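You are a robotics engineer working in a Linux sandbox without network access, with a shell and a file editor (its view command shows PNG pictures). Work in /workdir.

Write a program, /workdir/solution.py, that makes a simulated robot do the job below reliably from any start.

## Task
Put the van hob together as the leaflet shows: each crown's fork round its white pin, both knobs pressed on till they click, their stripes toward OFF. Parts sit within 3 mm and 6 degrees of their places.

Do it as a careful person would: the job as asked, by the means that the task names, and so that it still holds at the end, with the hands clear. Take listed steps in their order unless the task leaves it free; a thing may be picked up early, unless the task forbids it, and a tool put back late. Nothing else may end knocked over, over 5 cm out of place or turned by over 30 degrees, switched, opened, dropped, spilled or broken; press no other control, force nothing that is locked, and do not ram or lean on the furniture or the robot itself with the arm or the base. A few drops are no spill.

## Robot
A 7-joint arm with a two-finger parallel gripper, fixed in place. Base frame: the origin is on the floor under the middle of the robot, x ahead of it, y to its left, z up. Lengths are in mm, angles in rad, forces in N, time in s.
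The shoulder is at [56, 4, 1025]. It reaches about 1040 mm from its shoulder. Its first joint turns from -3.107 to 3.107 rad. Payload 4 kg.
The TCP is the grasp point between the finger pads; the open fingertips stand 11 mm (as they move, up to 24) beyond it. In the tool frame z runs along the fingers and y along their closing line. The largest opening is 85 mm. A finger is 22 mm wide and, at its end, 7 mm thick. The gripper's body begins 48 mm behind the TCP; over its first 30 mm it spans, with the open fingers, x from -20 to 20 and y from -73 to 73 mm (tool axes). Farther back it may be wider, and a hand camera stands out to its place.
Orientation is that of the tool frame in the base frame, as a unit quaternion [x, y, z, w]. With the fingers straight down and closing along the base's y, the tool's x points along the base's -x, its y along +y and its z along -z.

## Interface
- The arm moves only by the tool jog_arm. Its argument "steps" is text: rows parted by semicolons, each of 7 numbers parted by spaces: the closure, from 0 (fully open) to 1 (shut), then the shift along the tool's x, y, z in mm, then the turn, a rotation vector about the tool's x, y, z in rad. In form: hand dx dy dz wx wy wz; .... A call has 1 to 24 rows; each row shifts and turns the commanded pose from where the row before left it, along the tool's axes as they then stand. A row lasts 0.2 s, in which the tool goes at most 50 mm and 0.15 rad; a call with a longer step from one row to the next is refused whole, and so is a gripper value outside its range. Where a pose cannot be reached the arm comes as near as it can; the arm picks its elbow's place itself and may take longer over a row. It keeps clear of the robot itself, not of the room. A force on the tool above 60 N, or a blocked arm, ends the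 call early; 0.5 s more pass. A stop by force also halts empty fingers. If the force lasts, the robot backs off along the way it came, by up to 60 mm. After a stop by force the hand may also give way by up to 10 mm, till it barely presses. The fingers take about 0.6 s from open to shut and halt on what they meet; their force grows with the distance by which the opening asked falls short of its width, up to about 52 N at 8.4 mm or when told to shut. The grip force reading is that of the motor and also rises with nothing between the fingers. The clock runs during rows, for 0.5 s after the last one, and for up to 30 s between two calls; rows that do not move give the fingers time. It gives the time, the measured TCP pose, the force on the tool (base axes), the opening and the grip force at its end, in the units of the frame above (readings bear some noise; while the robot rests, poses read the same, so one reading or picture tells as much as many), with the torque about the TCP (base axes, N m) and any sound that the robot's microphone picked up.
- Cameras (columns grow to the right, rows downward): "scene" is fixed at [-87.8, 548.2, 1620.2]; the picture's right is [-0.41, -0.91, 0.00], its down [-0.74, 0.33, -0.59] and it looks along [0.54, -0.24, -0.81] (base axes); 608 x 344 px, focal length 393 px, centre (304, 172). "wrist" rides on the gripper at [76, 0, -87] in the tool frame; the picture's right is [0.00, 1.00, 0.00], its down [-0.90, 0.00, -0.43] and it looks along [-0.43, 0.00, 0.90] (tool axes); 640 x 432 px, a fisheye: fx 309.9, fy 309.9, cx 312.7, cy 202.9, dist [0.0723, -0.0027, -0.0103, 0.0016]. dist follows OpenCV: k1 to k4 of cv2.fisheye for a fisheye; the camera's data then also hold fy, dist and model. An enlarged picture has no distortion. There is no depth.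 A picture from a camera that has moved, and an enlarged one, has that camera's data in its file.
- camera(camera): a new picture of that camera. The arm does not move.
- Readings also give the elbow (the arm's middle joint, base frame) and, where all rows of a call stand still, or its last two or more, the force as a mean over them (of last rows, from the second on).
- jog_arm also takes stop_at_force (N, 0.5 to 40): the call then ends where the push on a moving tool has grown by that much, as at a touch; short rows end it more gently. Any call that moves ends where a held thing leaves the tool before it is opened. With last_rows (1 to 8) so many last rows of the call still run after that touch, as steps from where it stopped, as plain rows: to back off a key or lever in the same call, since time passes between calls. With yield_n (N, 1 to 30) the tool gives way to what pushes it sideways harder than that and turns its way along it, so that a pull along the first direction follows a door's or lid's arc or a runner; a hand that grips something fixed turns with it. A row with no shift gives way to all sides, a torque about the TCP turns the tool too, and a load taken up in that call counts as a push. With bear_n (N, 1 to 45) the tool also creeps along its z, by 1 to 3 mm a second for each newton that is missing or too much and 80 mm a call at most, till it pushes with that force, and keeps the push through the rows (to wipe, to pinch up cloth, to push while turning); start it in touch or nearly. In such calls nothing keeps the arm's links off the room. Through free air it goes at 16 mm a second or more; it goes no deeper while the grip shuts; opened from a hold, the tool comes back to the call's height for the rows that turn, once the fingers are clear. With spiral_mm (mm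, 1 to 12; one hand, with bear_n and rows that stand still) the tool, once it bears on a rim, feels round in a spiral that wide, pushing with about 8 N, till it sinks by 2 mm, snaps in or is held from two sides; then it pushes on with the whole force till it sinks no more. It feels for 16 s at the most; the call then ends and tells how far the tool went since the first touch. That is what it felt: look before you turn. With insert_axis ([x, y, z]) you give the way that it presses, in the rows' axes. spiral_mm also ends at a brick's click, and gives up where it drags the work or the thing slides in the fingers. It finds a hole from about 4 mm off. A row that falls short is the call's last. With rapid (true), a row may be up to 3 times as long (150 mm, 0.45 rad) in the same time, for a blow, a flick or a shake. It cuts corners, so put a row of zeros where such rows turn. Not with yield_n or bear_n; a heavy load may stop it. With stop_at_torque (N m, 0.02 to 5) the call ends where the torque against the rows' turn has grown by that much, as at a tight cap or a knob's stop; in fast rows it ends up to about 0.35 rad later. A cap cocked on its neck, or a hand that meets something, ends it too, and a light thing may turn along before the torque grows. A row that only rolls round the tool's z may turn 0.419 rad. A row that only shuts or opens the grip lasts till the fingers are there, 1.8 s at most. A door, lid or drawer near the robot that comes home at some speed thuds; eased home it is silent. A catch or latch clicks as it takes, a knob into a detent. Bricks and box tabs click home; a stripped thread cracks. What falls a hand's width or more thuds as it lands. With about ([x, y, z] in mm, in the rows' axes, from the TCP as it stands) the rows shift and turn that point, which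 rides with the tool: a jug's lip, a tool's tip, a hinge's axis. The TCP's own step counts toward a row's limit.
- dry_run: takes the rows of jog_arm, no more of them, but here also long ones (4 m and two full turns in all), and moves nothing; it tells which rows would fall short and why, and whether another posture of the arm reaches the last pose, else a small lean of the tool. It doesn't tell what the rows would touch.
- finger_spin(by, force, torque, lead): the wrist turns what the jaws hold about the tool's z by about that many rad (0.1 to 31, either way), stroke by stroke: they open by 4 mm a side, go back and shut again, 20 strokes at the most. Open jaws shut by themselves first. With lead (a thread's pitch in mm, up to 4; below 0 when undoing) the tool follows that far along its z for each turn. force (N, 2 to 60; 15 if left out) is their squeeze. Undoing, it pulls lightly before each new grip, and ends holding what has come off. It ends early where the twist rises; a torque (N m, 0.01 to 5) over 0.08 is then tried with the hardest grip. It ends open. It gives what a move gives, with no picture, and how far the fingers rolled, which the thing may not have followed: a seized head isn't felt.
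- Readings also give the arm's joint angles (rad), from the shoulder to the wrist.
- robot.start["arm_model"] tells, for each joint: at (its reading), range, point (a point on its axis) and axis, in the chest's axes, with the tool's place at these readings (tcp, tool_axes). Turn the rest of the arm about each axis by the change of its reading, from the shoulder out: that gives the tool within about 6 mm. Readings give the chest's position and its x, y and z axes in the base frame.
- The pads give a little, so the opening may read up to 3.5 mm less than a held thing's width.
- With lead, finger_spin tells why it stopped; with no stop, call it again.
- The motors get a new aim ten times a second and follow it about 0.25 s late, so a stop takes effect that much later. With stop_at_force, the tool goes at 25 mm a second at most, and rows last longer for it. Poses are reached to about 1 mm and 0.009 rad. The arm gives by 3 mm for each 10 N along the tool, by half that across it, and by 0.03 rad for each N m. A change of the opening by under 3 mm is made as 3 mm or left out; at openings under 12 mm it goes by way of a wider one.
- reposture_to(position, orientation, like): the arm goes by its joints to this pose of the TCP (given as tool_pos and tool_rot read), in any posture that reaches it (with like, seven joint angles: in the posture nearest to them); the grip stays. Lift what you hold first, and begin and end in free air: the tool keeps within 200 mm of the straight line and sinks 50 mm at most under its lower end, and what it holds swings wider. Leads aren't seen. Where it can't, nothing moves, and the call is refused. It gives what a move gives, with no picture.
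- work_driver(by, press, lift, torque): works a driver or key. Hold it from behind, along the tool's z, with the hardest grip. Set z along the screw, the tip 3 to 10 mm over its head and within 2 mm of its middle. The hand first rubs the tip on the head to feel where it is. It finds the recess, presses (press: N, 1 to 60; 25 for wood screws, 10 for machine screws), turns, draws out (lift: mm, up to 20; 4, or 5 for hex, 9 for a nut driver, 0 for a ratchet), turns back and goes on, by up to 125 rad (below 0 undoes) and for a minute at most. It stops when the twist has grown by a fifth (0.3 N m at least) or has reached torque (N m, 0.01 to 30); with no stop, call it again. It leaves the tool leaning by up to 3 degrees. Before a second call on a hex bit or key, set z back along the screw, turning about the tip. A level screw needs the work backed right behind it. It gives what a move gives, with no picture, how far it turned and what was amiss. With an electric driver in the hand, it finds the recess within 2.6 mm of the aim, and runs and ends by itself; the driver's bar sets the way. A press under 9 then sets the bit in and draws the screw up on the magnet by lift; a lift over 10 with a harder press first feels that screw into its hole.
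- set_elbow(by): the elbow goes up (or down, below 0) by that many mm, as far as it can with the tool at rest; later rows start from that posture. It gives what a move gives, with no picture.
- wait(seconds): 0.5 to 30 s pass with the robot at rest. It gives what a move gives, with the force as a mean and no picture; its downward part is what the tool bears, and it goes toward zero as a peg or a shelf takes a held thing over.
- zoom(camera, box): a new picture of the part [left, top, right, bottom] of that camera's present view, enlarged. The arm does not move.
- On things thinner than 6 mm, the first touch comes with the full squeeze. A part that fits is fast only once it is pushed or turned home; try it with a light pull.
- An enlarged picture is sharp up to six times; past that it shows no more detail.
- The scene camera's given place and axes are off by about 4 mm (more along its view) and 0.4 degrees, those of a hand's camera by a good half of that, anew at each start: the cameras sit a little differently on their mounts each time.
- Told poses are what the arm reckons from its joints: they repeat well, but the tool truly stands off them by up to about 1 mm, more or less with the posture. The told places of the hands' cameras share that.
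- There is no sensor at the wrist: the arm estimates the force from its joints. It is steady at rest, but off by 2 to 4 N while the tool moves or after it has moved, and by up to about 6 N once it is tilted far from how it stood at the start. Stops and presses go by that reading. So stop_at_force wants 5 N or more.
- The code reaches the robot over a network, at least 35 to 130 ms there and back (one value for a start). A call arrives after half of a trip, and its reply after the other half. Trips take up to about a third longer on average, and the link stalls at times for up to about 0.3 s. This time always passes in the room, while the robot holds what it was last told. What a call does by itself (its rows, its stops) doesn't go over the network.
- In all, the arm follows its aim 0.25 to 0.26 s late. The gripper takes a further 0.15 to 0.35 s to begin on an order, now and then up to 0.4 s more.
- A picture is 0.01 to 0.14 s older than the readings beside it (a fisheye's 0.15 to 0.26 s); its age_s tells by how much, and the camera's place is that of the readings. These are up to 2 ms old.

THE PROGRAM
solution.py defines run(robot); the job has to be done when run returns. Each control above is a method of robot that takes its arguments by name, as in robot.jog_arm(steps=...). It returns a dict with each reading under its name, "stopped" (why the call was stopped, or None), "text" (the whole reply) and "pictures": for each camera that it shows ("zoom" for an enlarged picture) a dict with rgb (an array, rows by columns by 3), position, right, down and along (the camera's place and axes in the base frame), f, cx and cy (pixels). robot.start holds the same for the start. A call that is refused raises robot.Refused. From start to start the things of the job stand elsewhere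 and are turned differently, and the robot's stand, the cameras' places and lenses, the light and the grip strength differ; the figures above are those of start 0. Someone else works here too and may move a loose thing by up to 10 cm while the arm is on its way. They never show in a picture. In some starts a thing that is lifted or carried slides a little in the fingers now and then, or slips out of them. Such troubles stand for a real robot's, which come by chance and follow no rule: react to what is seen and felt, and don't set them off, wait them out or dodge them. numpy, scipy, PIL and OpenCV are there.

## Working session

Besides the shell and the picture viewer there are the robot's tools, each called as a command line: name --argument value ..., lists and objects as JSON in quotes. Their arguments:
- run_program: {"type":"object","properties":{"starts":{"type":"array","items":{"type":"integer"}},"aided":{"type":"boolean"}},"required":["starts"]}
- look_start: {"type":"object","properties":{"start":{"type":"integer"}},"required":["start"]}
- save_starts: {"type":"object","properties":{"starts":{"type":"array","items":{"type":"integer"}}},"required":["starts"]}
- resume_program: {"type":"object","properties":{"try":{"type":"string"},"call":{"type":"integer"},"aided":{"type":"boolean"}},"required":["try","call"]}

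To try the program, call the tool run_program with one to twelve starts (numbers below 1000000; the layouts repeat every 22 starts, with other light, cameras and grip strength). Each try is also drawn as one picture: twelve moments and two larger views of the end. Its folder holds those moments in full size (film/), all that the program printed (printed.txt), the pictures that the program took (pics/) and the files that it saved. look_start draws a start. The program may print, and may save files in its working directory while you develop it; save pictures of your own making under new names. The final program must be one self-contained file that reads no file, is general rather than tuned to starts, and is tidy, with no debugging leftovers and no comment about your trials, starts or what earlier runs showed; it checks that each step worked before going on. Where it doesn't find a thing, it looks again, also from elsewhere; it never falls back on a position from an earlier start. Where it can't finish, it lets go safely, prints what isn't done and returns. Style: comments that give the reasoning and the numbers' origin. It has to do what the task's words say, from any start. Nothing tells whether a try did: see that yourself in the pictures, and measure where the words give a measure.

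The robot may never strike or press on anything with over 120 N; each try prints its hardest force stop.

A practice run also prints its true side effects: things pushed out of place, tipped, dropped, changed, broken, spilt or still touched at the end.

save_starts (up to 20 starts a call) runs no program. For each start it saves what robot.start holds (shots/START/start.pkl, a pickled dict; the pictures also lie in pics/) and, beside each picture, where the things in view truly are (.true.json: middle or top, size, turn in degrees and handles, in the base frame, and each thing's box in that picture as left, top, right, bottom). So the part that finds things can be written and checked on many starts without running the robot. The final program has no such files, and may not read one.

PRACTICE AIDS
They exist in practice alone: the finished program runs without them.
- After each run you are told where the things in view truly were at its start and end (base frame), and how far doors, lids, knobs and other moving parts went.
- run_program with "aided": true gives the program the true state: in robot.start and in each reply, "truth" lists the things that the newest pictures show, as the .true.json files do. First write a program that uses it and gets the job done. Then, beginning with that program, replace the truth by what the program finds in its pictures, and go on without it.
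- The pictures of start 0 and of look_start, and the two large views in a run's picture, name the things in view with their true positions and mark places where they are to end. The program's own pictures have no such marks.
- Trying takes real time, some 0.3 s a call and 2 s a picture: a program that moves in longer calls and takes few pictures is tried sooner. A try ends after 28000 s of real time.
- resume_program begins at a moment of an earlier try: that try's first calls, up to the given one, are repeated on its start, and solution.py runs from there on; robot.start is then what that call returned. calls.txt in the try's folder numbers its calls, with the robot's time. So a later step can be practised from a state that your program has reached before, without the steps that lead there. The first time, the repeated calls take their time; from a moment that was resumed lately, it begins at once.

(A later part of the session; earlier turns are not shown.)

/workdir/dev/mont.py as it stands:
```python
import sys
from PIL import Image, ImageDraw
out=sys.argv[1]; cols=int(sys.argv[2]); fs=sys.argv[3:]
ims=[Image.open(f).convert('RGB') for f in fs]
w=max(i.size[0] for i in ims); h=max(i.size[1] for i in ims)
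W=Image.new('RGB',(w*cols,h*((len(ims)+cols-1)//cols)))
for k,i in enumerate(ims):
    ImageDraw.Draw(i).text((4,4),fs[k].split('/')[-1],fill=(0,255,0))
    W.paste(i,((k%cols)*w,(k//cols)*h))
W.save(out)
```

```bash
cd /workdir; cut -c1-190 runs/004_start0/printed.txt | head -96; P=runs/004_start0/pics; python dev/mont.py pics/a.png 3 $(ls $P/*zoom.png | sed -n '7,9p;13,15p');  python dev/mont.py pics/b.png 3 $(ls $P/*zoom.png | sed -n 17,25p)
```

```text
[0.47 0.3  0.   1.38 0.   1.45 0.05] time_s: 8.3
tool_pos: [450.4, 200.4, 1079.8]
tool_rot: [0.966, 0.26, 0.002, 0.0]
force: [-0.2, -1.9, 1.8]
moment: [0.19, -0.05, -0.06]
finger_gap: 85.1
finger_force: 0.1
joint angles: [0.443, 0.304, -0.04, 1.384, 0.014, 1.45, 0.042]
elbow: [175.8, 49.0, 1426.1]
chest position: [0.0, -0.2, 1024.8]
chest axes: [[1.0, 0.0, 0.0], [0.0, 1.0, 0.0], [0.0, 0.0, 1.0]]
move [548.92 279.96 966.58] -> [-0.92 -0.76 -0.78] rot err [ 0.03 -0.73  0.16] None t 9.7 [0.325, 0.426, -0.164, 1.688, -0.112, 0.632, 0.4] []
  after wait [-0.92 -0.56 -0.08]
hob [137, 24, 488, 376] 1.50 times; it has an f, cx and cy of its own 464.7 320.4 326.3 [-0.01 -0.01 -1.  ] [-0.01 -0.01 -1.  ] [ 0.93 -0.58  0.16]
move [562.35 308.58 929.12] -> [-0.05  0.02 -0.82] rot err [ 0.1  -0.22 -0.26] None t 13.8 [0.251, 0.853, -0.497, 1.033, 0.204, 1.358, 1.712] []
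  after wait [ 0.05 -0.28 -0.32]
hob [109, 0, 515, 405] 1.20 times; it has an f, cx and cy of its own 372.7 321.3 320.6 [ 0.19 -0.19 -0.96] [ 0.19 -0.19 -0.96] [0.31 0.33 0.19]
move [575.65 293.42 929.12] -> [-6.55  6.18 -0.02] rot err [-13.12  -0.14  75.74] None t 19.0 [0.23, 1.328, -1.773, 0.827, 1.513, 2.051, 3.06] []
  after wait [-6.55  6.38  0.38]
hob [110, 0, 519, 395] 1.19 times; it has an f, cx and cy of its own 369.0 316.0 330.9 [ 0.15  0.23 -0.96] [ 0.15  0.23 -0.96] [-0.35 -0.44 -0.1 ]
move [595.02 326.1  925.08] -> [-27.02 -26.7    4.12] rot err [-14.1    1.98 166.32] None t 20.9 [0.229, 1.328, -1.772, 0.833, 1.508, 2.049, 3.056] []
  after wait [-27.02 -26.5    4.12]
hob [109, 0, 518, 396] 1.19 times; it has an f, cx and cy of its own 369.0 318.2 329.8 [ 0.15  0.23 -0.96] [ 0.15  0.23 -0.96] [-0.05 -0.34 -0.  ]
move [569.66 271.6  926.58] -> [ 0.14 -0.5  -0.98] rot err [0.24 0.24 0.05] None t 26.6 [-0.323, 1.07, -1.358, 1.401, 0.775, 1.108, 0.649] []
  after wait [ 0.14 -0.2  -0.78]
hob [109, 0, 516, 406] 1.20 times; it has an f, cx and cy of its own 371.4 320.2 319.6 [-0. -0. -1.] [-0. -0. -1.] [0.97 0.37 0.19]
move [539.6  300.34 926.58] -> [0.4  0.56 0.12] rot err [-0.02  0.07  0.11] None t 30.7 [0.319, 0.593, -0.6, 1.672, 0.906, 0.84, -1.375] []
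  after wait [0.2  0.66 0.12]
hob [110, 0, 516, 405] 1.20 times; it has an f, cx and cy of its own 372.7 319.2 320.6 [-0.01 -0.   -1.  ] [-0.01  0.   -1.  ] [ 0.28 -1.41  0.13]
move [498.76 357.17 856.57] -> [ 0.04 -0.27  0.43] rot err [-0.03 -0.26  0.11] None t 33.8 [0.15, 0.735, -0.775, 1.827, 1.068, 0.504, -0.787] []
  after wait [-0.16 -0.27  0.33]
cup-90 [244, 133, 381, 270] 4.55 times; it has an f, cx and cy of its own 1411.3 320.8 326.4 [-0.01 -0.01 -1.  ] [-0.01 -0.01 -1.  ] [ 1.05 -0.3   0.28]
move [486.7  412.48 880.27] -> [-0.2  -0.58  0.03] rot err [ 0.03 -0.2  -0.16] None t 38.1 [0.494, 1.047, -1.012, 1.141, 1.065, 1.518, 0.929] []
  after wait [-0.4  -0.38 -0.27]
cup-90 [254, 143, 372, 262] 5.28 times; it has an f, cx and cy of its own 1635.3 318.0 322.0 [ 0.46 -0.46 -0.76] [ 0.46 -0.46 -0.76] [ 0.74 -0.21  0.03]
move [552.31 345.08 880.27] -> [-20.11  21.22  -0.37] rot err [14.9  -0.3  54.72] None t 43.5 [0.019, 1.485, -1.906, 1.407, 1.562, 1.646, 3.067] []
  after wait [-20.11  21.42  -0.17]
cup-90 [271, 91, 403, 222] 4.60 times; it has an f, cx and cy of its own 1426.8 199.4 548.0 [ 0.14  0.64 -0.76] [ 0.14  0.64 -0.76] [-0.06 -0.23  0.39]
move [626.04 229.89 856.57] -> [-93.84 136.51  23.43] rot err [-12.28 -15.12 147.59] None t 45.4 [0.019, 1.485, -1.904, 1.407, 1.562, 1.646, 3.065] []
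  after wait [-93.84 136.61  23.43]
cup90 [14, 0, 136, 81] 2.21 times; it has an f, cx and cy of its own 684.7 1088.0 843.9 [ 0.14  0.64 -0.76] [ 0.14  0.64 -0.76] [-0.16 -0.13  0.52]
move [613.97 285.2  880.27] -> [-0.37 -0.2   0.93] rot err [ 0.19 -0.5   0.08] None t 50.3 [0.143, 1.278, -1.497, 1.105, 1.522, 1.759, 1.136] []
  after wait [-0.27 -0.4   0.73]
cup90 [254, 141, 372, 259] 5.32 times; it has an f, cx and cy of its own 1648.5 318.0 335.7 [ 0.46 -0.47 -0.75] [ 0.46 -0.47 -0.75] [ 0.61 -0.14  0.18]
move [679.59 217.8  880.27] -> [-22.29  19.9   -1.57] rot err [-13.85   0.42 -52.8 ] None t 58.0 [0.368, 1.379, -1.847, 0.019, 1.78, 2.014, -0.239] []
  after wait [-22.29  19.8   -1.67]
cup90 [223, 92, 355, 224] 4.60 times; it has an f, cx and cy of its own 1426.8 437.1 540.4 [-0.64 -0.11 -0.77] [-0.64 -0.11 -0.77] [ 0.19 -1.09  0.36]
move [470.41 258.12 846.57] -> [-0.51 -0.02  0.13] rot err [-0.18  0.06  0.18] None t 62.2 [-0.318, 1.375, -1.714, 2.091, 1.707, 1.368, -1.044] []
  after wait [-0.51 -0.02  0.13]
spindle [278, 167, 347, 236] 7.70 times; it has an f, cx and cy of its own 2387.5 321.4 330.5 [-0.   -0.01 -1.  ] [-0. -0. -1.] [ 1.06 -0.65  0.13]
move [458.41 313.49 880.27] -> [ 0.89 -0.29  0.13] rot err [-0.06 -0.15 -0.04] None t 66.5 [0.182, 1.175, -1.489, 1.536, 1.337, 1.716, 0.674] []
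  after wait [0.19 0.31 0.13]
spindle [283, 174, 339, 230] 7.70 times; it has an f, cx and cy of its own 2387.5 332.6 326.8 [ 0.46 -0.46 -0.76] [ 0.46 -0.46 -0.76] [0.98 0.05 0.02]
move [524.03 246.09 880.27] -> [-19.73  20.31  -0.37] rot err [13.86 -0.37 52.57] None t 72.0 [-0.133, 1.648, -2.161, 1.663, 1.623, 1.899, 3.058] []
  after wait [-19.73  20.01  -0.27]
spindle [305, 128, 367, 191] 7.70 times; it has an f, cx and cy of its own 2387.5 135.3 661.2 [ 0.1   0.64 -0.76] [ 0.1   0.64 -0.76] [-0.45  0.02  0.15]
move [531.1  318.77 875.78] -> [-26.8  -52.67   4.12] rot err [ 43.63   1.69 137.65] None t 73.9 [-0.133, 1.648, -2.159, 1.665, 1.621, 1.899, 3.056] []
  after wait [-26.8  -52.67   4.12]
spindle [305, 128, 367, 191] 7.70 times; it has an f, cx and cy of its own 2387.5 135.3 661.2 [ 0.1   0.64 -0.76] [ 0.1   0.64 -0.76] [-0.45  0.02  0.25]
move [520. 250. 900.] -> [-15.7  16.1 -20.1] rot err [ -6.13 -14.37 145.33] None t 75.9 [-0.133, 1.648, -2.159, 1.665, 1.621, 1.899, 3.056] []
(0, 0, 0) [0. 0. 0.] [-0.2, -1.2, 1.8] 76.7 [-0.641, 0.756, 0.087, 0.1]
(0.3, 0, 0) [0.07 0.1  0.19] [-0.1, -0.7, 0.7] 77.5 [-0.641, 0.756, 0.087, 0.1]
(0.3, 0, 0) [-0.14 -0.2  -0.38] [0.6, -0.7, 1.1] 78.2 [-0.641, 0.756, 0.087, 0.1]
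(0.3, 0, 0) [ 0.82  0.26 -0.22] [-0.2, 0.5, 1.0] 79.0 [-0.641, 0.756, 0.087, 0.1]
(0.3, 0, 0) [0. 0. 0.] [-0.3, 0.5, 1.1] 79.8 [-0.641, 0.756, 0.087, 0.1]
(0.3, 0, 0) [-0.03  0.   -0.1 ] [-0.2, 0.6, 1.0] 80.5 [-0.641, 0.756, 0.087, 0.1]
(0.3, 0, 0) [1.28 0.23 0.69] [-0.4, 0.4, 0.8] 81.3 [-0.641, 0.756, 0.087, 0.1]
(0, 0.5, 0) [ 0.16 -0.03 -0.15] [-0.6, 0.3, 1.3] 82.1 [-0.641, 0.756, 0.086, 0.099]
(0, 0.5, 0) [-0.67  0.41 -0.03] [-1.7, 0.4, 0.7] 82.8 [-0.641, 0.756, 0.087, 0.1]
(0, 0.5, 0) [0.72 0.81 0.22] [-0.6, -0.5, -0.4] 83.6 [-0.641, 0.756, 0.086, 0.099]
(0, 0.5, 0) [-0.43  0.67 -0.09] [0.1, -0.1, 0.9] 84.4 [-0.641, 0.756, 0.087, 0.1]
(0, -0.5, 0) [ 0.48 -1.1  -0.24] [-0.7, 0.9, 2.0] 85.1 [-0.641, 0.756, 0.087, 0.1]
(0, -0.5, 0) [-0.35 -0.05 -0.11] [0.0, 0.4, 0.6] 85.9 [-0.641, 0.756, 0.087, 0.1]
(0, -0.5, 0) [ 0.01 -0.71  0.1 ] [-0.3, -0.2, 1.5] 86.7 [-0.641, 0.756, 0.088, 0.099]
(0, -0.5, 0) [-0.24  0.03 -0.14] [-1.0, -1.0, 0.0] 87.4 [-0.641, 0.756, 0.087, 0.1]
(0, 0, 1) [ 0.37 -0.12  1.04] [-0.2, -1.1, 1.2] 88.2 [-0.641, 0.756, 0.087, 0.1]
(0, 0, 1) [-0.79 -0.22  1.46] [0.0, 0.1, 0.6] 89.0 [-0.641, 0.756, 0.087, 0.1]
(0, 0, 1) [ 0.57 -0.25  1.09] [0.3, -0.1, 0.9] 89.7 [-0.641, 0.756, 0.087, 0.1]
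(0, 0, -1) [-0.43  0.33 -1.02] [-1.2, 0.6, 0.6] 90.5 [-0.641, 0.756, 0.088, 0.099]
(0, 0, -1) [ 0.57  0.36 -1.6 ] [0.2, -0.4, 0.9] 91.3 [-0.641, 0.756, 0.087, 0.1]
(0, 0, -1) [-0.08 -0.04 -1.43] [-0.4, 0.7, 0.0] 92.0 [-0.641, 0.756, 0.087, 0.1]
(0, 0, 0) [ 0.03 -0.    0.1 ] [-0.5, 0.9, 0.1] 92.8 [-0.641, 0.756, 0.087, 0.1]
(0, 0, 0) [0.04 0.1  0.09] [-0.3, 0.9, 0.1] 93.7 [-0.641, 0.756, 0.087, 0.1]
move [503.4 264.2 950. ] -> [0.5 0.1 0.3] rot err [0. 0. 0.] None t 94.7 [-0.112, 1.515, -2.222, 1.571, 1.524, 1.955, 3.056] []
move [283. 399. 950.] -> [ 219.8 -134.     0. ] rot err [ 19.11  -6.52 142.83] None t 95.5 [-0.07, 1.56, -2.302, 1.573, 1.581, 2.037, 3.056] []
move [283. 399. 950.] -> [-0.3  0.1 -1.2] rot err [ 0.01 -0.67  0.  ] None t 99.6 [0.347, 1.007, -1.571, 1.585, 1.009, 1.574, 0.164] []
move [237.62 478.87 815.06] -> [-0.72  0.23  0.64] rot err [-0.26  0.28 -0.22] None t 101.6 [1.248, 1.29, -0.696, 0.834, 0.96, 1.948, 0.318] []
  after wait [-0.52  0.03  0.64]
small burner crown [256, 147, 369, 259] 5.56 times; it has an f, cx and cy of its own 1723.8 321.0 319.4 [ 0.47 -0.81 -0.34] [ 0.47 -0.81 -0.34] [ 0.67 -0.48  0.36]
move [237.1 478.9 950. ] -> [-0.4  0.6  0.4] rot err [-0.06  0.18 -0.04] None t 103.9 [1.367, 1.063, -0.33, 0.737, 0.686, 2.049, 0.569] []
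move [283. 399. 950.] -> [ 0.3 -0.7  0.3] rot err [0. 0. 0.] None t 105.9 [0.649, 0.518, -0.623, 1.599, 0.326, 1.129, 0.742] []
move [283.3 398.3 950. ] -> [-0.1  0.1 -0.1] rot err [ 0.1  -0.06  0.  ] None t 106.7 [0.651, 0.52, -0.623, 1.599, 0.326, 1.133, 0.742] []
move [283. 399. 950.] -> [-0.1  0.4 -0.5] rot err [-0.04  0.11  0.33] None t 109.2 [0.859, 0.461, -0.297, 1.609, 0.148, 1.093, -0.414] []
move [283. 399. 950.] -> [ 0.4 -0.1 -0.2] rot err [ 0.15 -0.21 -0.39] None t 113.8 [0.468, 0.635, -0.977, 1.595, 0.559, 1.211, 1.943] []
move [196.46 368.17 815.06] -> [-0.26  0.93  0.34] rot err [0.17 0.37 0.13] None t 116.4 [1.492, 0.75, -0.412, 2.327, 1.6, 1.049, 0.161] []
  after wait [-0.26  0.93  0.44]
```

View /workdir/pics/a.png

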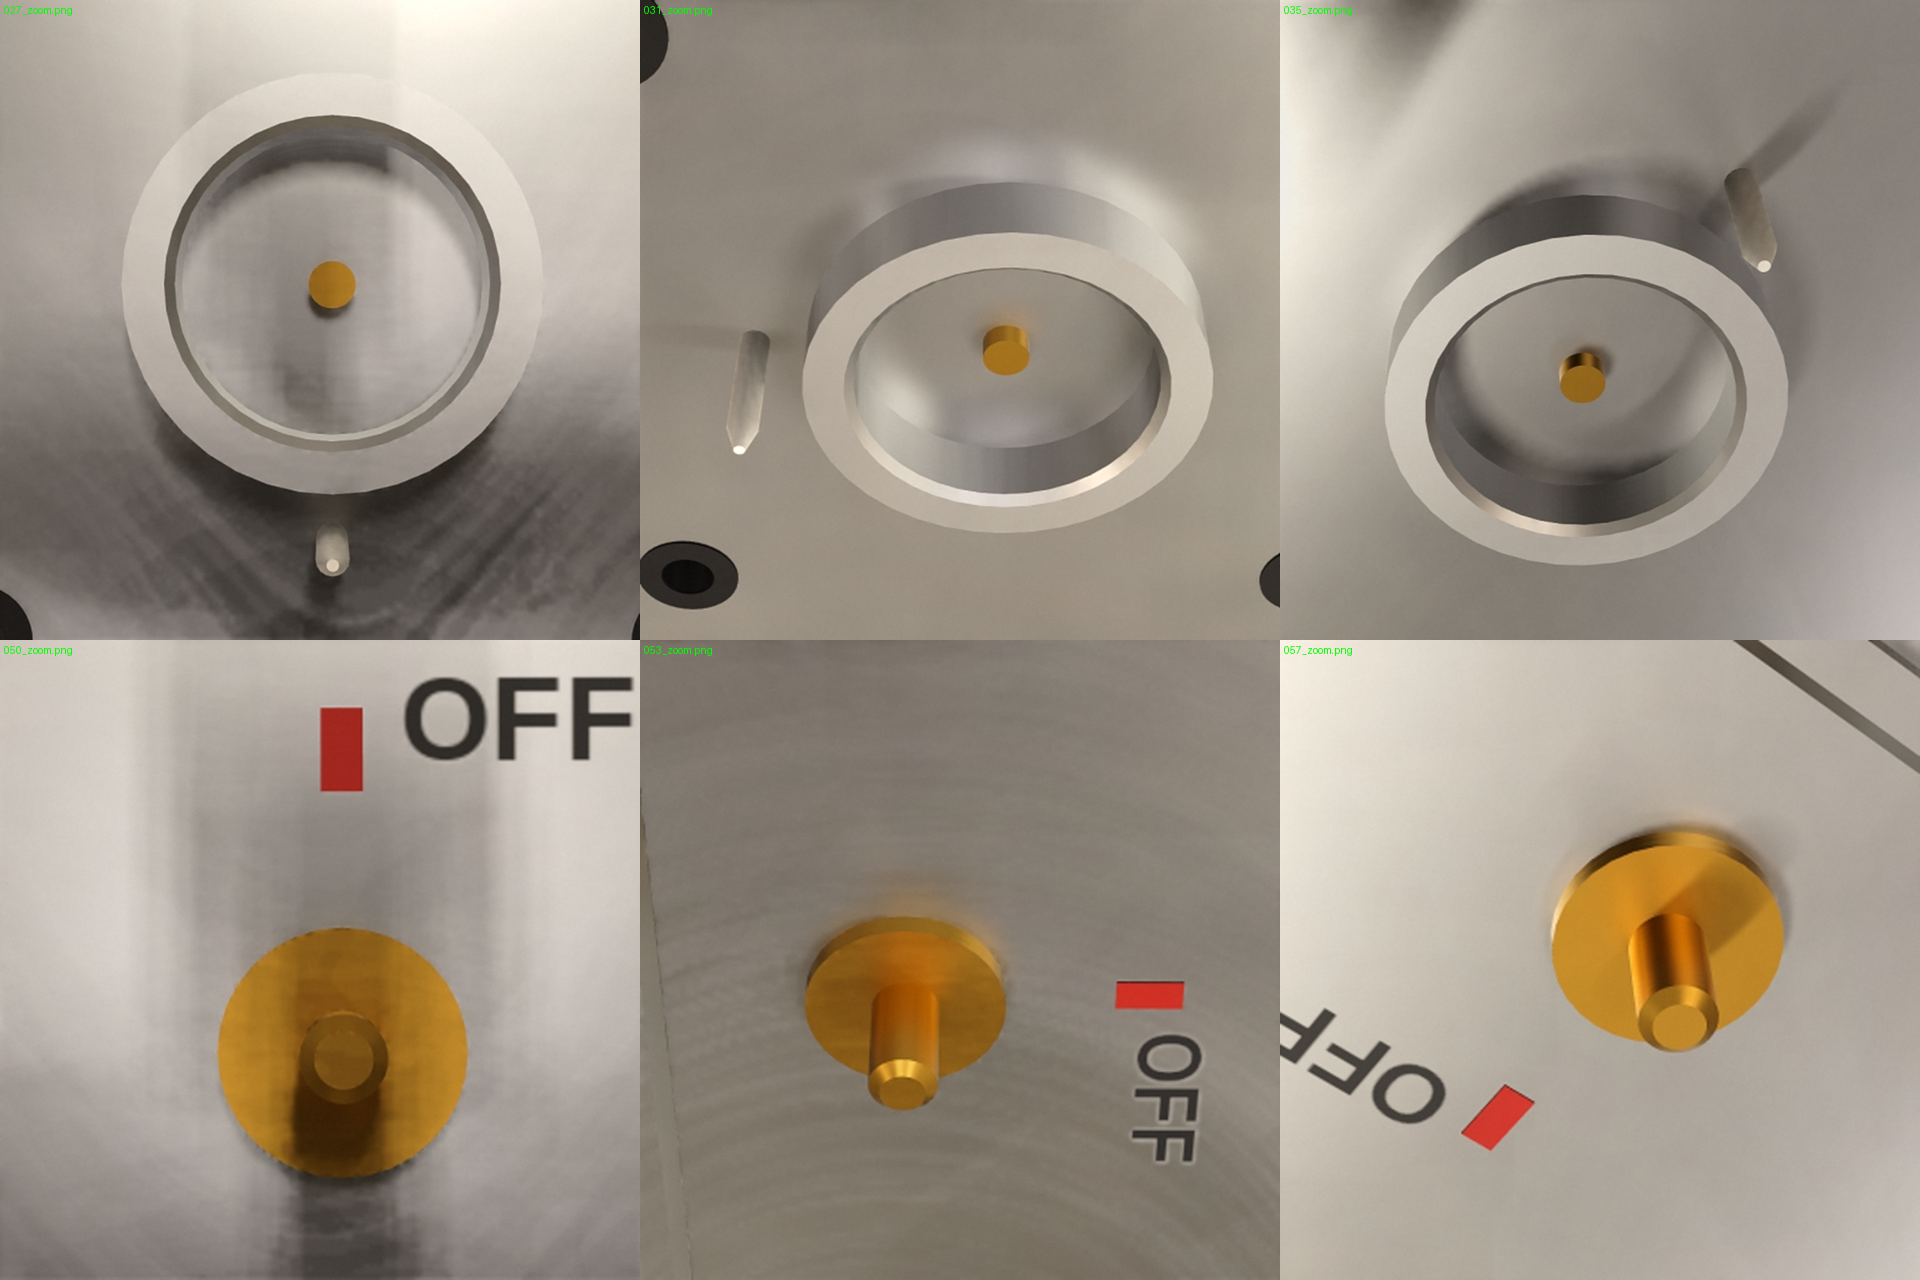

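View /workdir/pics/b.png

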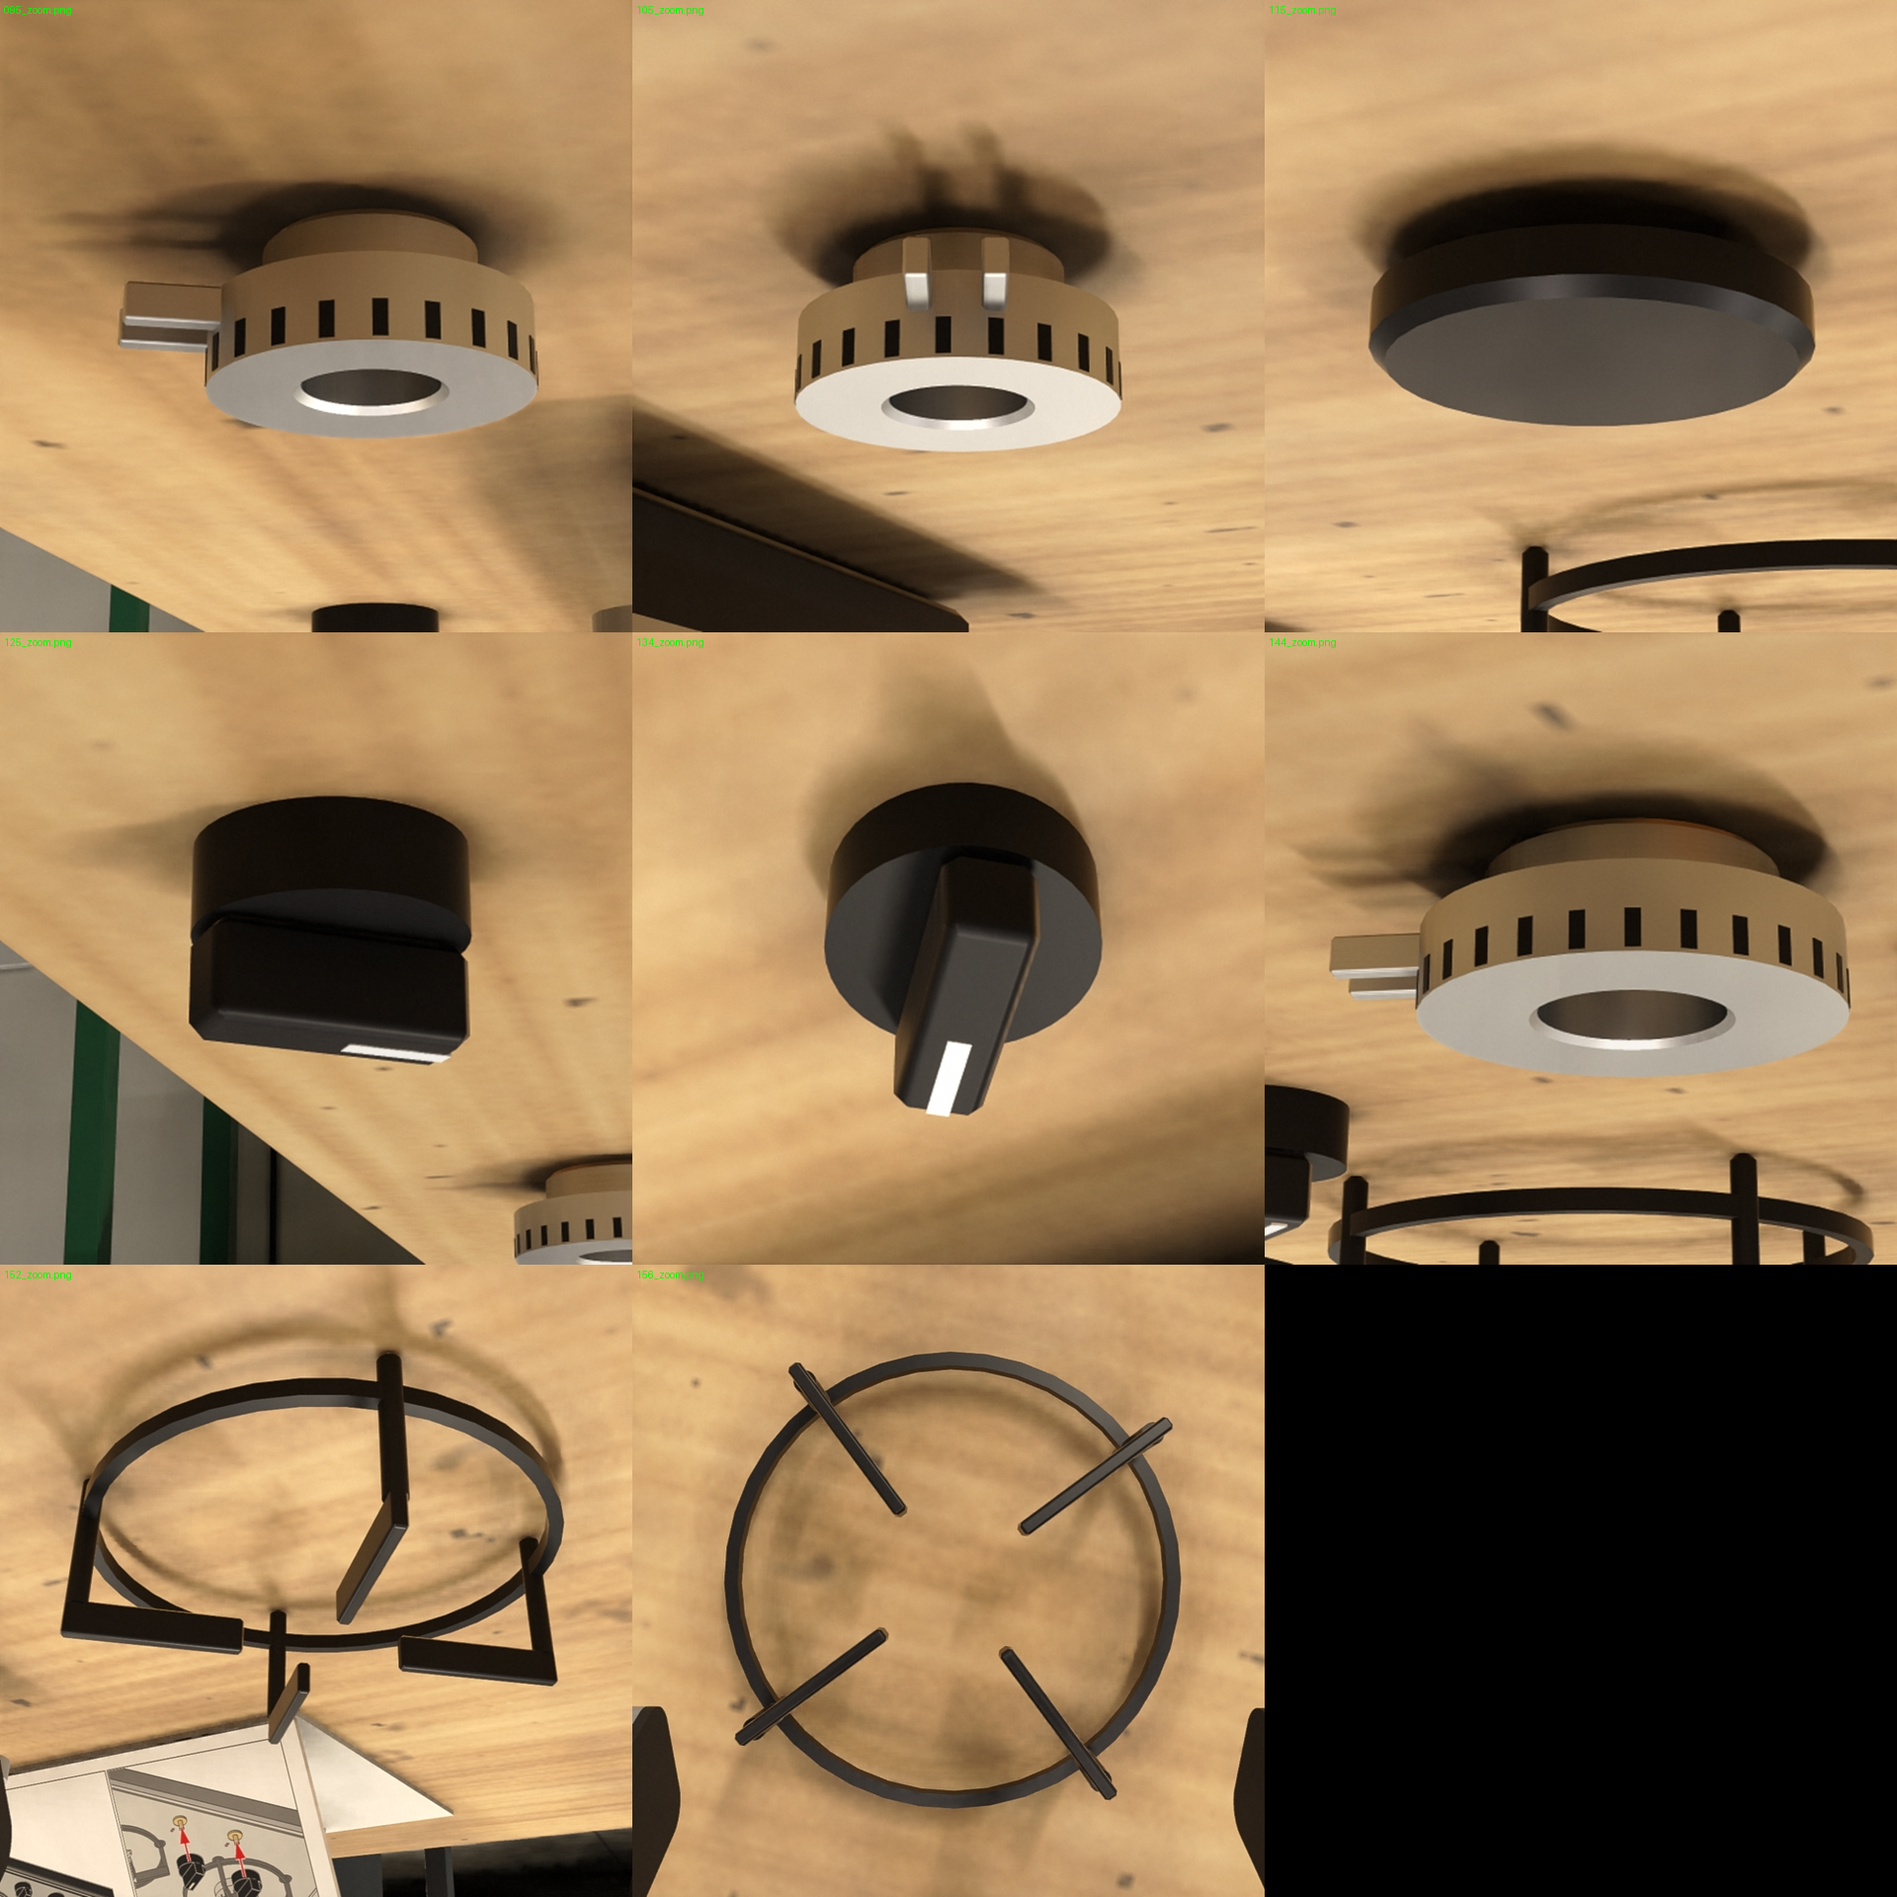

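```bash
cd /workdir; cat > dev/m1.py <<'EOF'
import numpy as np, cv2, pickle
from scipy.spatial.transform import Rotation as Rot
from scipy.optimize import least_squares
from scipy.ndimage import map_coordinates, gaussian_filter
np.set_printoptions(suppress=True, precision=2, linewidth=200)
L = pickle.load(open('runs/004_start0/log.pkl','rb'))
for z in L[:12]:
    Rc=np.c_[z['right'],z['down'],z['along']]
    print(z['tag'], z['R'].T@(z['position']-z['p']), np.degrees(Rot.from_matrix(z['R'].T@Rc).as_rotvec()), z['f'],z['cx'],z['cy'],z['box'])
def proj(z,P):
    Q=(P-z['position'])@np.c_[z['right'],z['down'],z['along']]
    return np.c_[z['cx']+z['f']*Q[:,0]/Q[:,2]-.5, z['cy']+z['f']*Q[:,1]/Q[:,2]-.5]
def ortho(z,c,h,half,res,yaw=-45):
    g=np.arange(-half,half,res); X,Y=np.meshgrid(g,-g)
    R=Rot.from_euler('z',yaw,degrees=True).as_matrix()
    P=np.c_[X.ravel(),Y.ravel(),0*X.ravel()]@R.T+[c[0],c[1],h]
    u=proj(z,P).reshape(len(g),len(g),2).astype(np.float32)
    return cv2.remap(z['rgb'],u[...,0],u[...,1],cv2.INTER_LINEAR)
ims=[ortho(z,(569,301),780,200,0.625) for z in L[:6]]
cv2.imwrite('pics/a.png',np.vstack([np.hstack(ims[:3]),np.hstack(ims[3:])])[...,::-1])
for z,im in zip(L,ims):
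    g=im.max(2)
    n,lab,st,ce=cv2.connectedComponentsWithStats((g<70).astype(np.uint8))
    pts=[((c[0]*.625-200),(200-c[1]*.625),2*np.sqrt(s[4]/np.pi)*.625) for s,c in zip(st,ce) if 300<s[4]<900 and abs(s[2]-s[3])<5]
    print(np.array(pts).T)
EOF
python dev/m1.py
```

```text
hob [ 75.9    0.56 -87.74] [-20.03 -20.08  88.36] 464.7 320.4 326.3 [137, 24, 488, 376]
hob [ 75.64  -0.05 -87.88] [-19.96 -20.02  88.51] 372.7 321.3 320.6 [109, 0, 515, 405]
hob [ 76.13  -0.44 -87.5 ] [-20.09 -19.97  88.48] 369.0 316.0 330.9 [110, 0, 519, 395]
hob [ 75.91  -0.64 -87.64] [-20.08 -19.94  88.48] 369.0 318.2 329.8 [109, 0, 518, 396]
hob [ 76.02   0.47 -87.72] [-20.03 -20.06  88.4 ] 371.4 320.2 319.6 [109, 0, 516, 406]
hob [ 75.91   0.91 -87.7 ] [-19.97 -19.96  88.46] 372.7 319.2 320.6 [110, 0, 516, 405]
cup-90 [ 76.21   0.45 -87.73] [-20.06 -20.    88.36] 1411.3 320.8 326.4 [244, 133, 381, 270]
cup-90 [ 74.94  -0.13 -87.56] [-20.03 -20.08  88.33] 1635.3 318.0 322.0 [254, 143, 372, 262]
cup-90 [ 75.72  -0.49 -88.14] [-20.03 -19.94  88.45] 1426.8 199.4 548.0 [271, 91, 403, 222]
cup90 [ 75.61  -0.37 -88.24] [-19.91 -19.94  88.43] 684.7 1088.0 843.9 [14, 0, 136, 81]
cup90 [ 75.04  -0.17 -87.73] [-19.88 -19.98  88.45] 1648.5 318.0 335.7 [254, 141, 372, 259]
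cup90 [ 75.51   0.61 -88.05] [-19.93 -19.98  88.39] 1426.8 437.1 540.4 [223, 92, 355, 224]
[[-135.61  -40.91   47.1   141.98 -135.83  -41.18   46.73  141.72]
 [  73.21   73.     72.73   72.43  -21.42  -21.8   -22.05  -22.49]
 [  14.62   14.12   14.02   14.5    14.5    14.25   14.37   14.68]]
[[-137.74  -42.49   45.75  140.49 -138.    -42.76   45.33  140.03]
 [  74.96   74.59   74.34   73.94  -20.2   -20.45  -20.74  -21.09]
 [  14.76   14.03   14.76   14.71   14.56   13.98   15.24   14.69]]
[[ -44.83   43.56  138.18 -140.32  -45.09   43.12  138.07]
 [  72.28   71.9    71.45  -22.43  -22.73  -23.09  -23.41]
 [  14.21   13.04   14.54   14.98   14.5    14.5    15.11]]
[[ -44.61  138.22 -140.08  -44.94   43.24  138.17]
 [  72.36   71.6   -22.3   -22.62  -22.95  -23.17]
 [  14.05   14.37   14.73   14.4    14.38   14.83]]
[[-136.99  -42.04   46.26  141.25 -137.35  -42.31   45.87  140.85]
 [  74.96   74.56   74.23   73.79  -20.13  -20.5   -20.78  -21.22]
 [  14.74   14.09   14.12   14.73   14.69   13.87   14.38   15.14]]
[[-135.91  -41.2    47.03  142.08 -136.24  -41.49   46.65  141.77]
 [  71.54   71.27   70.99   70.74  -23.24  -23.61  -23.98  -24.33]
 [  14.79   14.21   13.87   14.76   14.74   14.33   14.     14.84]]
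```

View /workdir/pics/a.png

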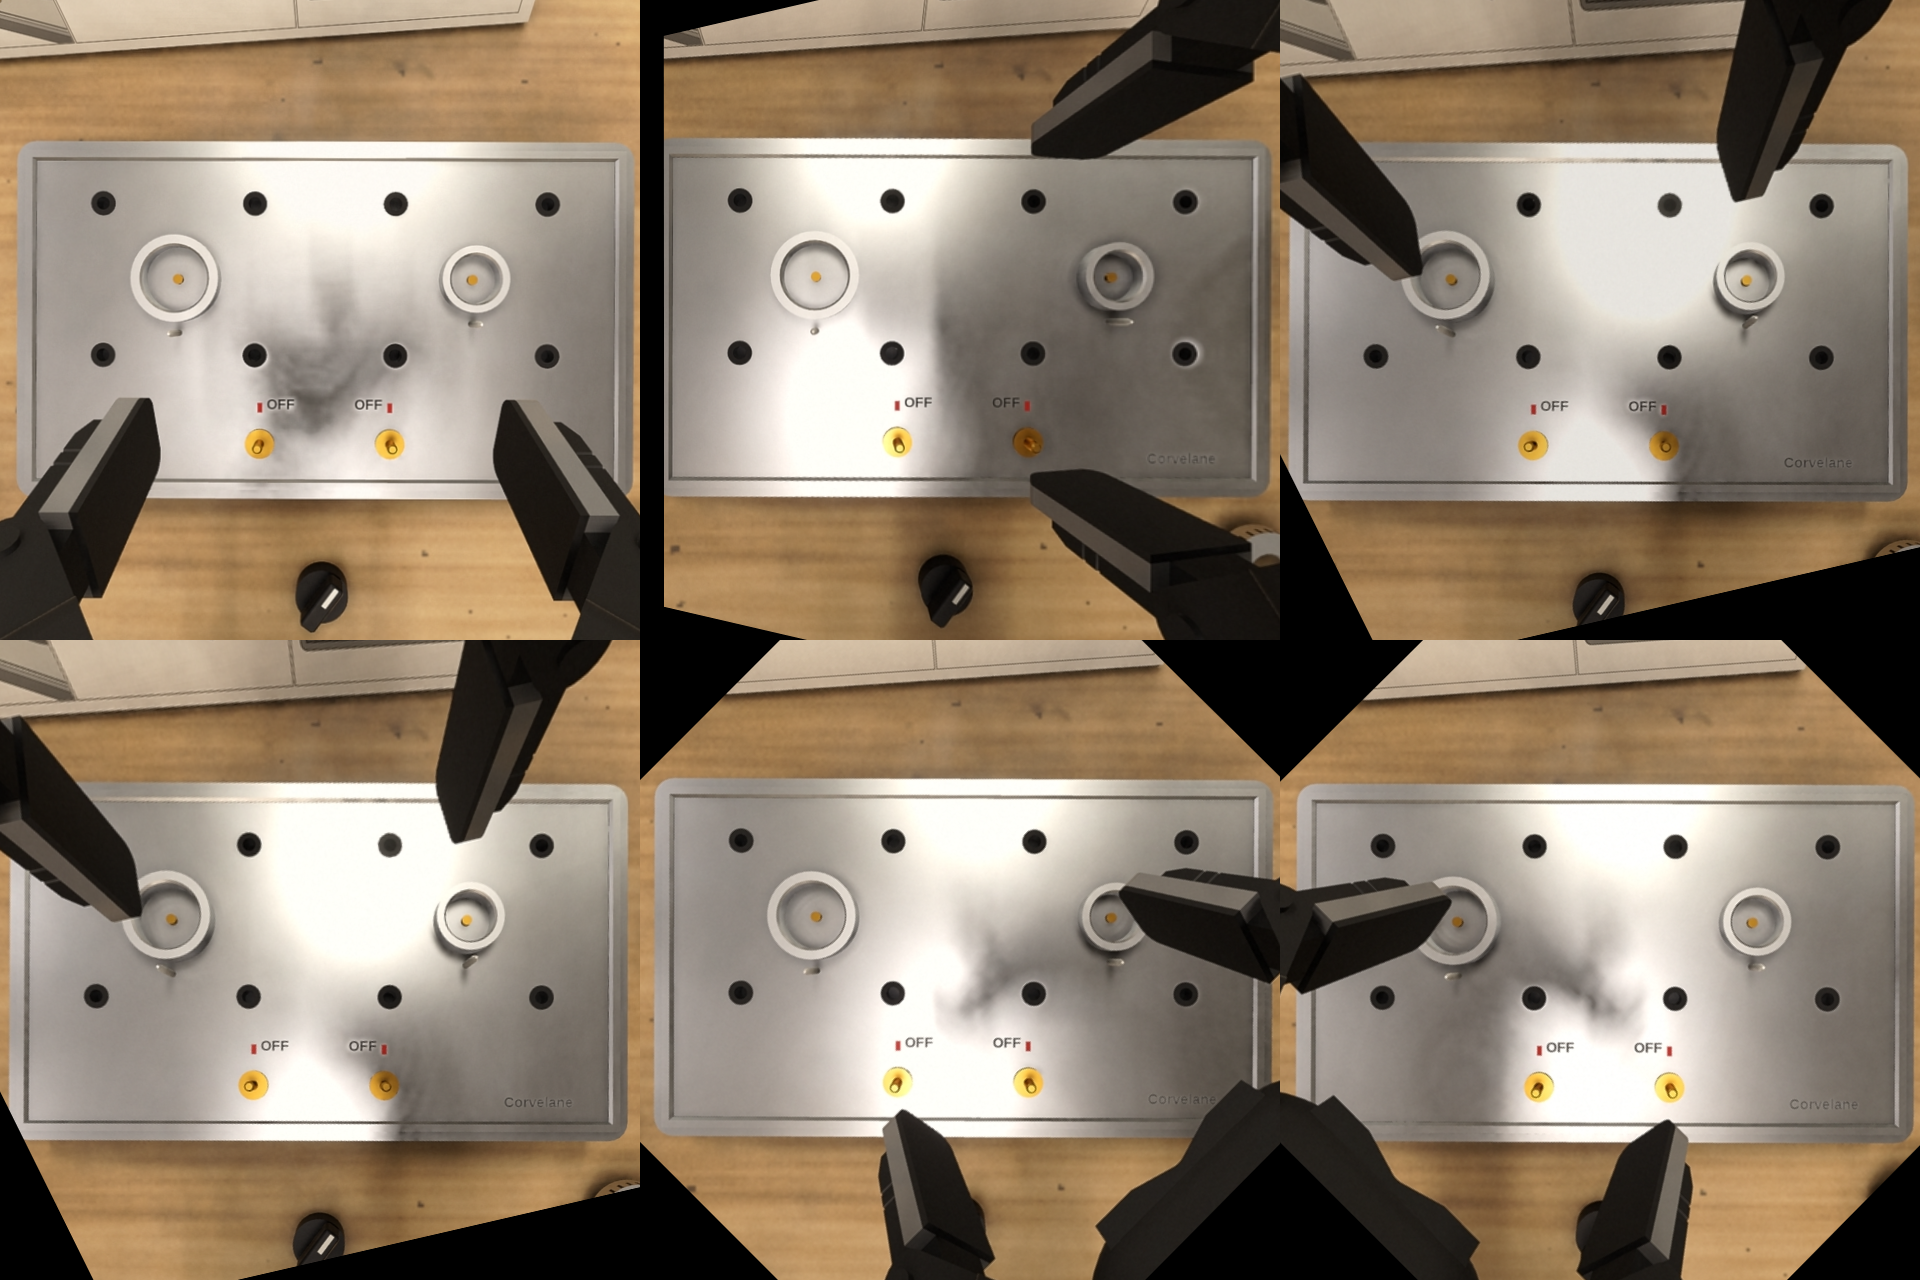

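```bash
cd /workdir; cat > dev/m2.py <<'EOF'
import numpy as np, cv2, pickle
from scipy.spatial.transform import Rotation as Rot
from scipy.optimize import least_squares
from scipy.ndimage import map_coordinates, gaussian_filter
np.set_printoptions(suppress=True, precision=2, linewidth=200)
L = pickle.load(open('runs/004_start0/log.pkl','rb'))
for z in L: z['Rc']=np.c_[z['right'],z['down'],z['along']]; U,_,V=np.linalg.svd(z['Rc']); z['Rc']=U@V
def proj(z,P,C=None,Rc=None):
    Q=(P-(z['position'] if C is None else C))@(z['Rc'] if Rc is None else Rc)
    return np.c_[z['cx']+z['f']*Q[:,0]/Q[:,2]-.5, z['cy']+z['f']*Q[:,1]/Q[:,2]-.5]
Rh=Rot.from_euler('z',-45,degrees=True).as_matrix()
def G(a,b,y=25): return np.array([[sx*a+dx*b,y+dy*b,0] for sx in(-1,1) for dx in(-1,1) for dy in(-1,1)])
obs=[]
for k,z in enumerate(L[:6]):
    g=z['rgb'].astype(float).mean(2)
    for j,P in enumerate(G(91.5,47.4)@Rh.T+[569,301,780]):
        th=np.linspace(0,2*np.pi,48,endpoint=False); D=np.c_[np.cos(th),np.sin(th),0*th]
        c=P.copy(); ok=True
        for it in range(4):
            r=np.arange(3.5,12,0.1)
            u=proj(z,(c+D[:,None]*r[None,:,None]).reshape(-1,3))
            v=map_coordinates(g,u.T[::-1],order=1).reshape(48,-1)
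            d=np.gradient(gaussian_filter(v,(0,3)),axis=1)
            e=r[d.argmax(1)]
            sol=least_squares(lambda x:D[:,:2]@x[:2]+x[2]-e,[0,0,7.3],loss='cauchy',f_scale=.15)
            c[:2]+=sol.x[:2]
        if np.mean(np.abs(sol.fun)<.25)>.85: obs.append((k,j,proj(z,c[None])[0],sol.x[2]))
print(len(obs), np.array([o[3] for o in obs]))
for mode in ('cam','tool','free'):
  def res(x):
    out=[]
    for k,j,u,_ in obs:
        z=L[k]
        C0=z['position'] if mode!='tool' else z['p']+z['Rc']@(L[0]['Rc'].T@L[0]['R']@np.array([76,0,-87.7]))
        C=C0+z['Rc']@x[:3]; Rc=z['Rc']@Rot.from_rotvec(x[3:6]/100).as_matrix()
        if mode=='free': C=C+x[14+3*k:17+3*k]
        P=G(x[10],x[11])[j]@Rot.from_euler('z',x[9],degrees=True).as_matrix().T+x[6:9]
        out.append(proj(dict(z,f=z['f']*(1+x[12]/100*(mode=='free'))),P[None],C,Rc)[0]-u)
    return np.r_[np.ravel(out),x[12:]*.1]
  s=least_squares(res,np.r_[np.zeros(6),569,301,780,-45,91.5,47.4,0,0,np.zeros(18)])
  print(mode,s.x,np.sqrt(np.mean(s.fun[:2*len(obs)]**2)))
EOF
python dev/m2.py
```

```text
46 [7.59 7.6  7.5  7.53 7.5  7.53 7.62 7.62 7.59 7.63 7.51 7.54 7.6  7.62 7.57 7.62 7.66 7.58 7.55 7.55 7.5  7.64 7.57 7.65 7.57 7.55 7.55 7.49 7.62 7.57 7.63 7.64 7.52 7.55 7.51 7.56 7.63 7.64 7.62
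 7.63 7.51 7.54 7.52 7.53 7.65 7.65]
cam [ -1.57   0.03   1.6   -0.2   -0.15   0.67 569.23 299.97 783.3  -45.59  89.85  46.61   0.     0.     0.     0.     0.     0.     0.     0.     0.     0.     0.     0.     0.     0.     0.     0.
   0.     0.     0.     0.  ] 0.16071377266634268
tool [ -1.95  -0.18   4.28  -0.19   0.09  -1.74 569.17 300.27 782.05 -44.2   89.36  46.37   0.     0.     0.     0.     0.     0.     0.     0.     0.     0.     0.     0.     0.     0.     0.     0.
   0.     0.     0.     0.  ] 0.16310364115875442
free [ -1.48   0.02   1.74  -0.19  -0.15  -0.45 569.38 299.99 782.96 -44.95  90.13  46.76  -0.24  -0.     0.07  -0.07  -0.01  -0.06  -0.02  -0.07   0.04   0.08  -0.1   -0.18   0.06   0.03  -0.07  -0.22
   0.02   0.2    0.16   0.13] 0.03292818995744101
```

```bash
cd /workdir; cat > dev/m3.py <<'EOF'
import numpy as np, cv2, pickle
from scipy.spatial.transform import Rotation as Rot
from scipy.optimize import least_squares
from scipy.ndimage import map_coordinates, gaussian_filter
np.set_printoptions(suppress=True, precision=2, linewidth=200)
L = pickle.load(open('runs/004_start0/log.pkl','rb'))
for z in L:
    Rc=np.c_[z['right'],z['down'],z['along']]; U,_,V=np.linalg.svd(Rc); Rc=U@V
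    z['C']=z['position']+Rc@[-1.5,0.02,1.7]; z['Rc']=Rc@Rot.from_rotvec([-.0019,-.0015,-.0035]).as_matrix()
def proj(z,P):
    Q=(np.atleast_2d(P)-z['C'])@z['Rc']
    return np.c_[z['cx']+z['f']*Q[:,0]/Q[:,2]-.5, z['cy']+z['f']*Q[:,1]/Q[:,2]-.5]
def ray(z,u):
    d=z['Rc']@[(u[0]+.5-z['cx'])/z['f'],(u[1]+.5-z['cy'])/z['f'],1]; return d/np.linalg.norm(d)
Rh=Rot.from_euler('z',-45,degrees=True).as_matrix(); O=np.array([569.3,300,783])+25*Rh[:,1]
def tri(*obs):
    A=0;b=0
    for k,u in obs:
        d=ray(L[k],u); M=np.eye(3)-np.outer(d,d); A=A+M; b=b+M@L[k]['C']
    P=np.linalg.solve(A,b); return (P-O)@Rh,[np.round(proj(L[k],P)[0]-u,1) for k,u in obs]
print([ (k,z['tag']) for k,z in enumerate(L)])
print('jet',tri((6,(332,285)),(7,(366,358)),(8,(302,384))))
print('pin tip',tri((6,(332,565)),(7,(99,450)),(8,(484,266))))
print('spindle top',tri((12,(343,420)),(13,(262,453)),(14,(399,387))))
print('washer',tri((12,(343,412)),(13,(265,365)),(14,(388,304))))
print('mark',tri((12,(341,109)),(13,(510,355)),(14,(225,478))))
def circ(k,pts,h):
    z=L[k]; P=np.array([z['C']+ray(z,u)*(h-z['C'][2])/ray(z,u)[2] for u in pts]); return np.linalg.norm(P[0]-P[1]), (P.mean(0)-O)@Rh
for h in (793,794,795,796):
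  print(h,circ(6,[(122,284),(543,284)],h),circ(7,[(163,381),(573,381)],h),circ(7,[(368,233),(368,532)],h))
print(circ(6,[(164,284),(501,284)],795),circ(6,[(175,284),(490,284)],793.7),circ(6,[(316,560),(350,560)],799))
print(circ(12,[(218,412),(468,412)],784.5),circ(12,[(299,420),(388,420)],797))
print(circ(7,[(22,576),(74,576)],783))
EOF
python dev/m3.py;  P=runs/004_start0/pics; python dev/mont.py pics/a.png 2 $(ls $P/*zoom.png | sed -n '11,12p')
```

```text
[(0, 'hob'), (1, 'hob'), (2, 'hob'), (3, 'hob'), (4, 'hob'), (5, 'hob'), (6, 'cup-90'), (7, 'cup-90'), (8, 'cup-90'), (9, 'cup90'), (10, 'cup90'), (11, 'cup90'), (12, 'spindle'), (13, 'spindle'), (14, 'spindle'), (15, 'spindle'), (16, 'small burner crown'), (17, 'small burner crown'), (18, 'large burner lid'), (19, 'hob knob'), (20, 'hob knob'), (21, 'large burner crown'), (22, 'support'), (23, 'support')]
jet (array([-89.82,   0.13,   3.03]), [array([ 1.5, -0. ]), array([1.7, 0.2]), array([ 2.2, -0.5])])
pin tip (array([-89.89, -32.75,  20.01]), [array([1.7, 0.6]), array([ 1.8, -0.3]), array([ 2.2, -0. ])])
spindle top (array([ -40.04, -100.87,   12.69]), [array([0.7, 0.8]), array([2.4, 0.5]), array([ 2.2, -1.1])])
washer (array([ -40.02, -100.88,    1.29]), [array([-0.4,  1.6]), array([2.3, 0.6]), array([ 0.8, -0.9])])
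mark (array([-40.26, -79.02,  -0.01]), [array([-2.4,  3.1]), array([0.7, 0.1]), array([-2.8,  0.4])])
793 (np.float64(51.82697402373334), array([-90.  ,   0.15,  10.  ])) (np.float64(51.49903810168855), array([-92.24,  -0.04,  10.  ])) (np.float64(51.60376881851162), array([-89.89,   0.03,  10.  ]))
794 (np.float64(51.52878073415655), array([-90.  ,   0.14,  11.  ])) (np.float64(51.15758626126523), array([-93.17,  -0.08,  11.  ])) (np.float64(51.26162258655554), array([-90.83,  -0.01,  11.  ]))
795 (np.float64(51.23058744457978), array([-90.01,   0.12,  12.  ])) (np.float64(50.81613442084199), array([-94.09,  -0.12,  12.  ])) (np.float64(50.91947635459941), array([-91.77,  -0.05,  12.  ]))
796 (np.float64(50.93239415500298), array([-90.01,   0.11,  13.  ])) (np.float64(50.47468258041879), array([-95.02,  -0.16,  13.  ])) (np.float64(50.577330122643374), array([-92.71,  -0.09,  13.  ]))
(np.float64(41.00880358879312), array([-90.  ,   0.12,  12.  ])) (np.float64(38.62171801408768), array([-89.99,   0.14,  10.7 ])) (np.float64(4.052892812680721), array([-89.94, -32.83,  16.  ]))
(np.float64(18.026672747238734), array([ -40.  , -100.76,    1.5 ])) (np.float64(5.951549868226096), array([ -40.06, -100.75,   14.  ]))
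(np.float64(7.809240759231502), array([-42.81, -46.7 ,   0.  ]))
```

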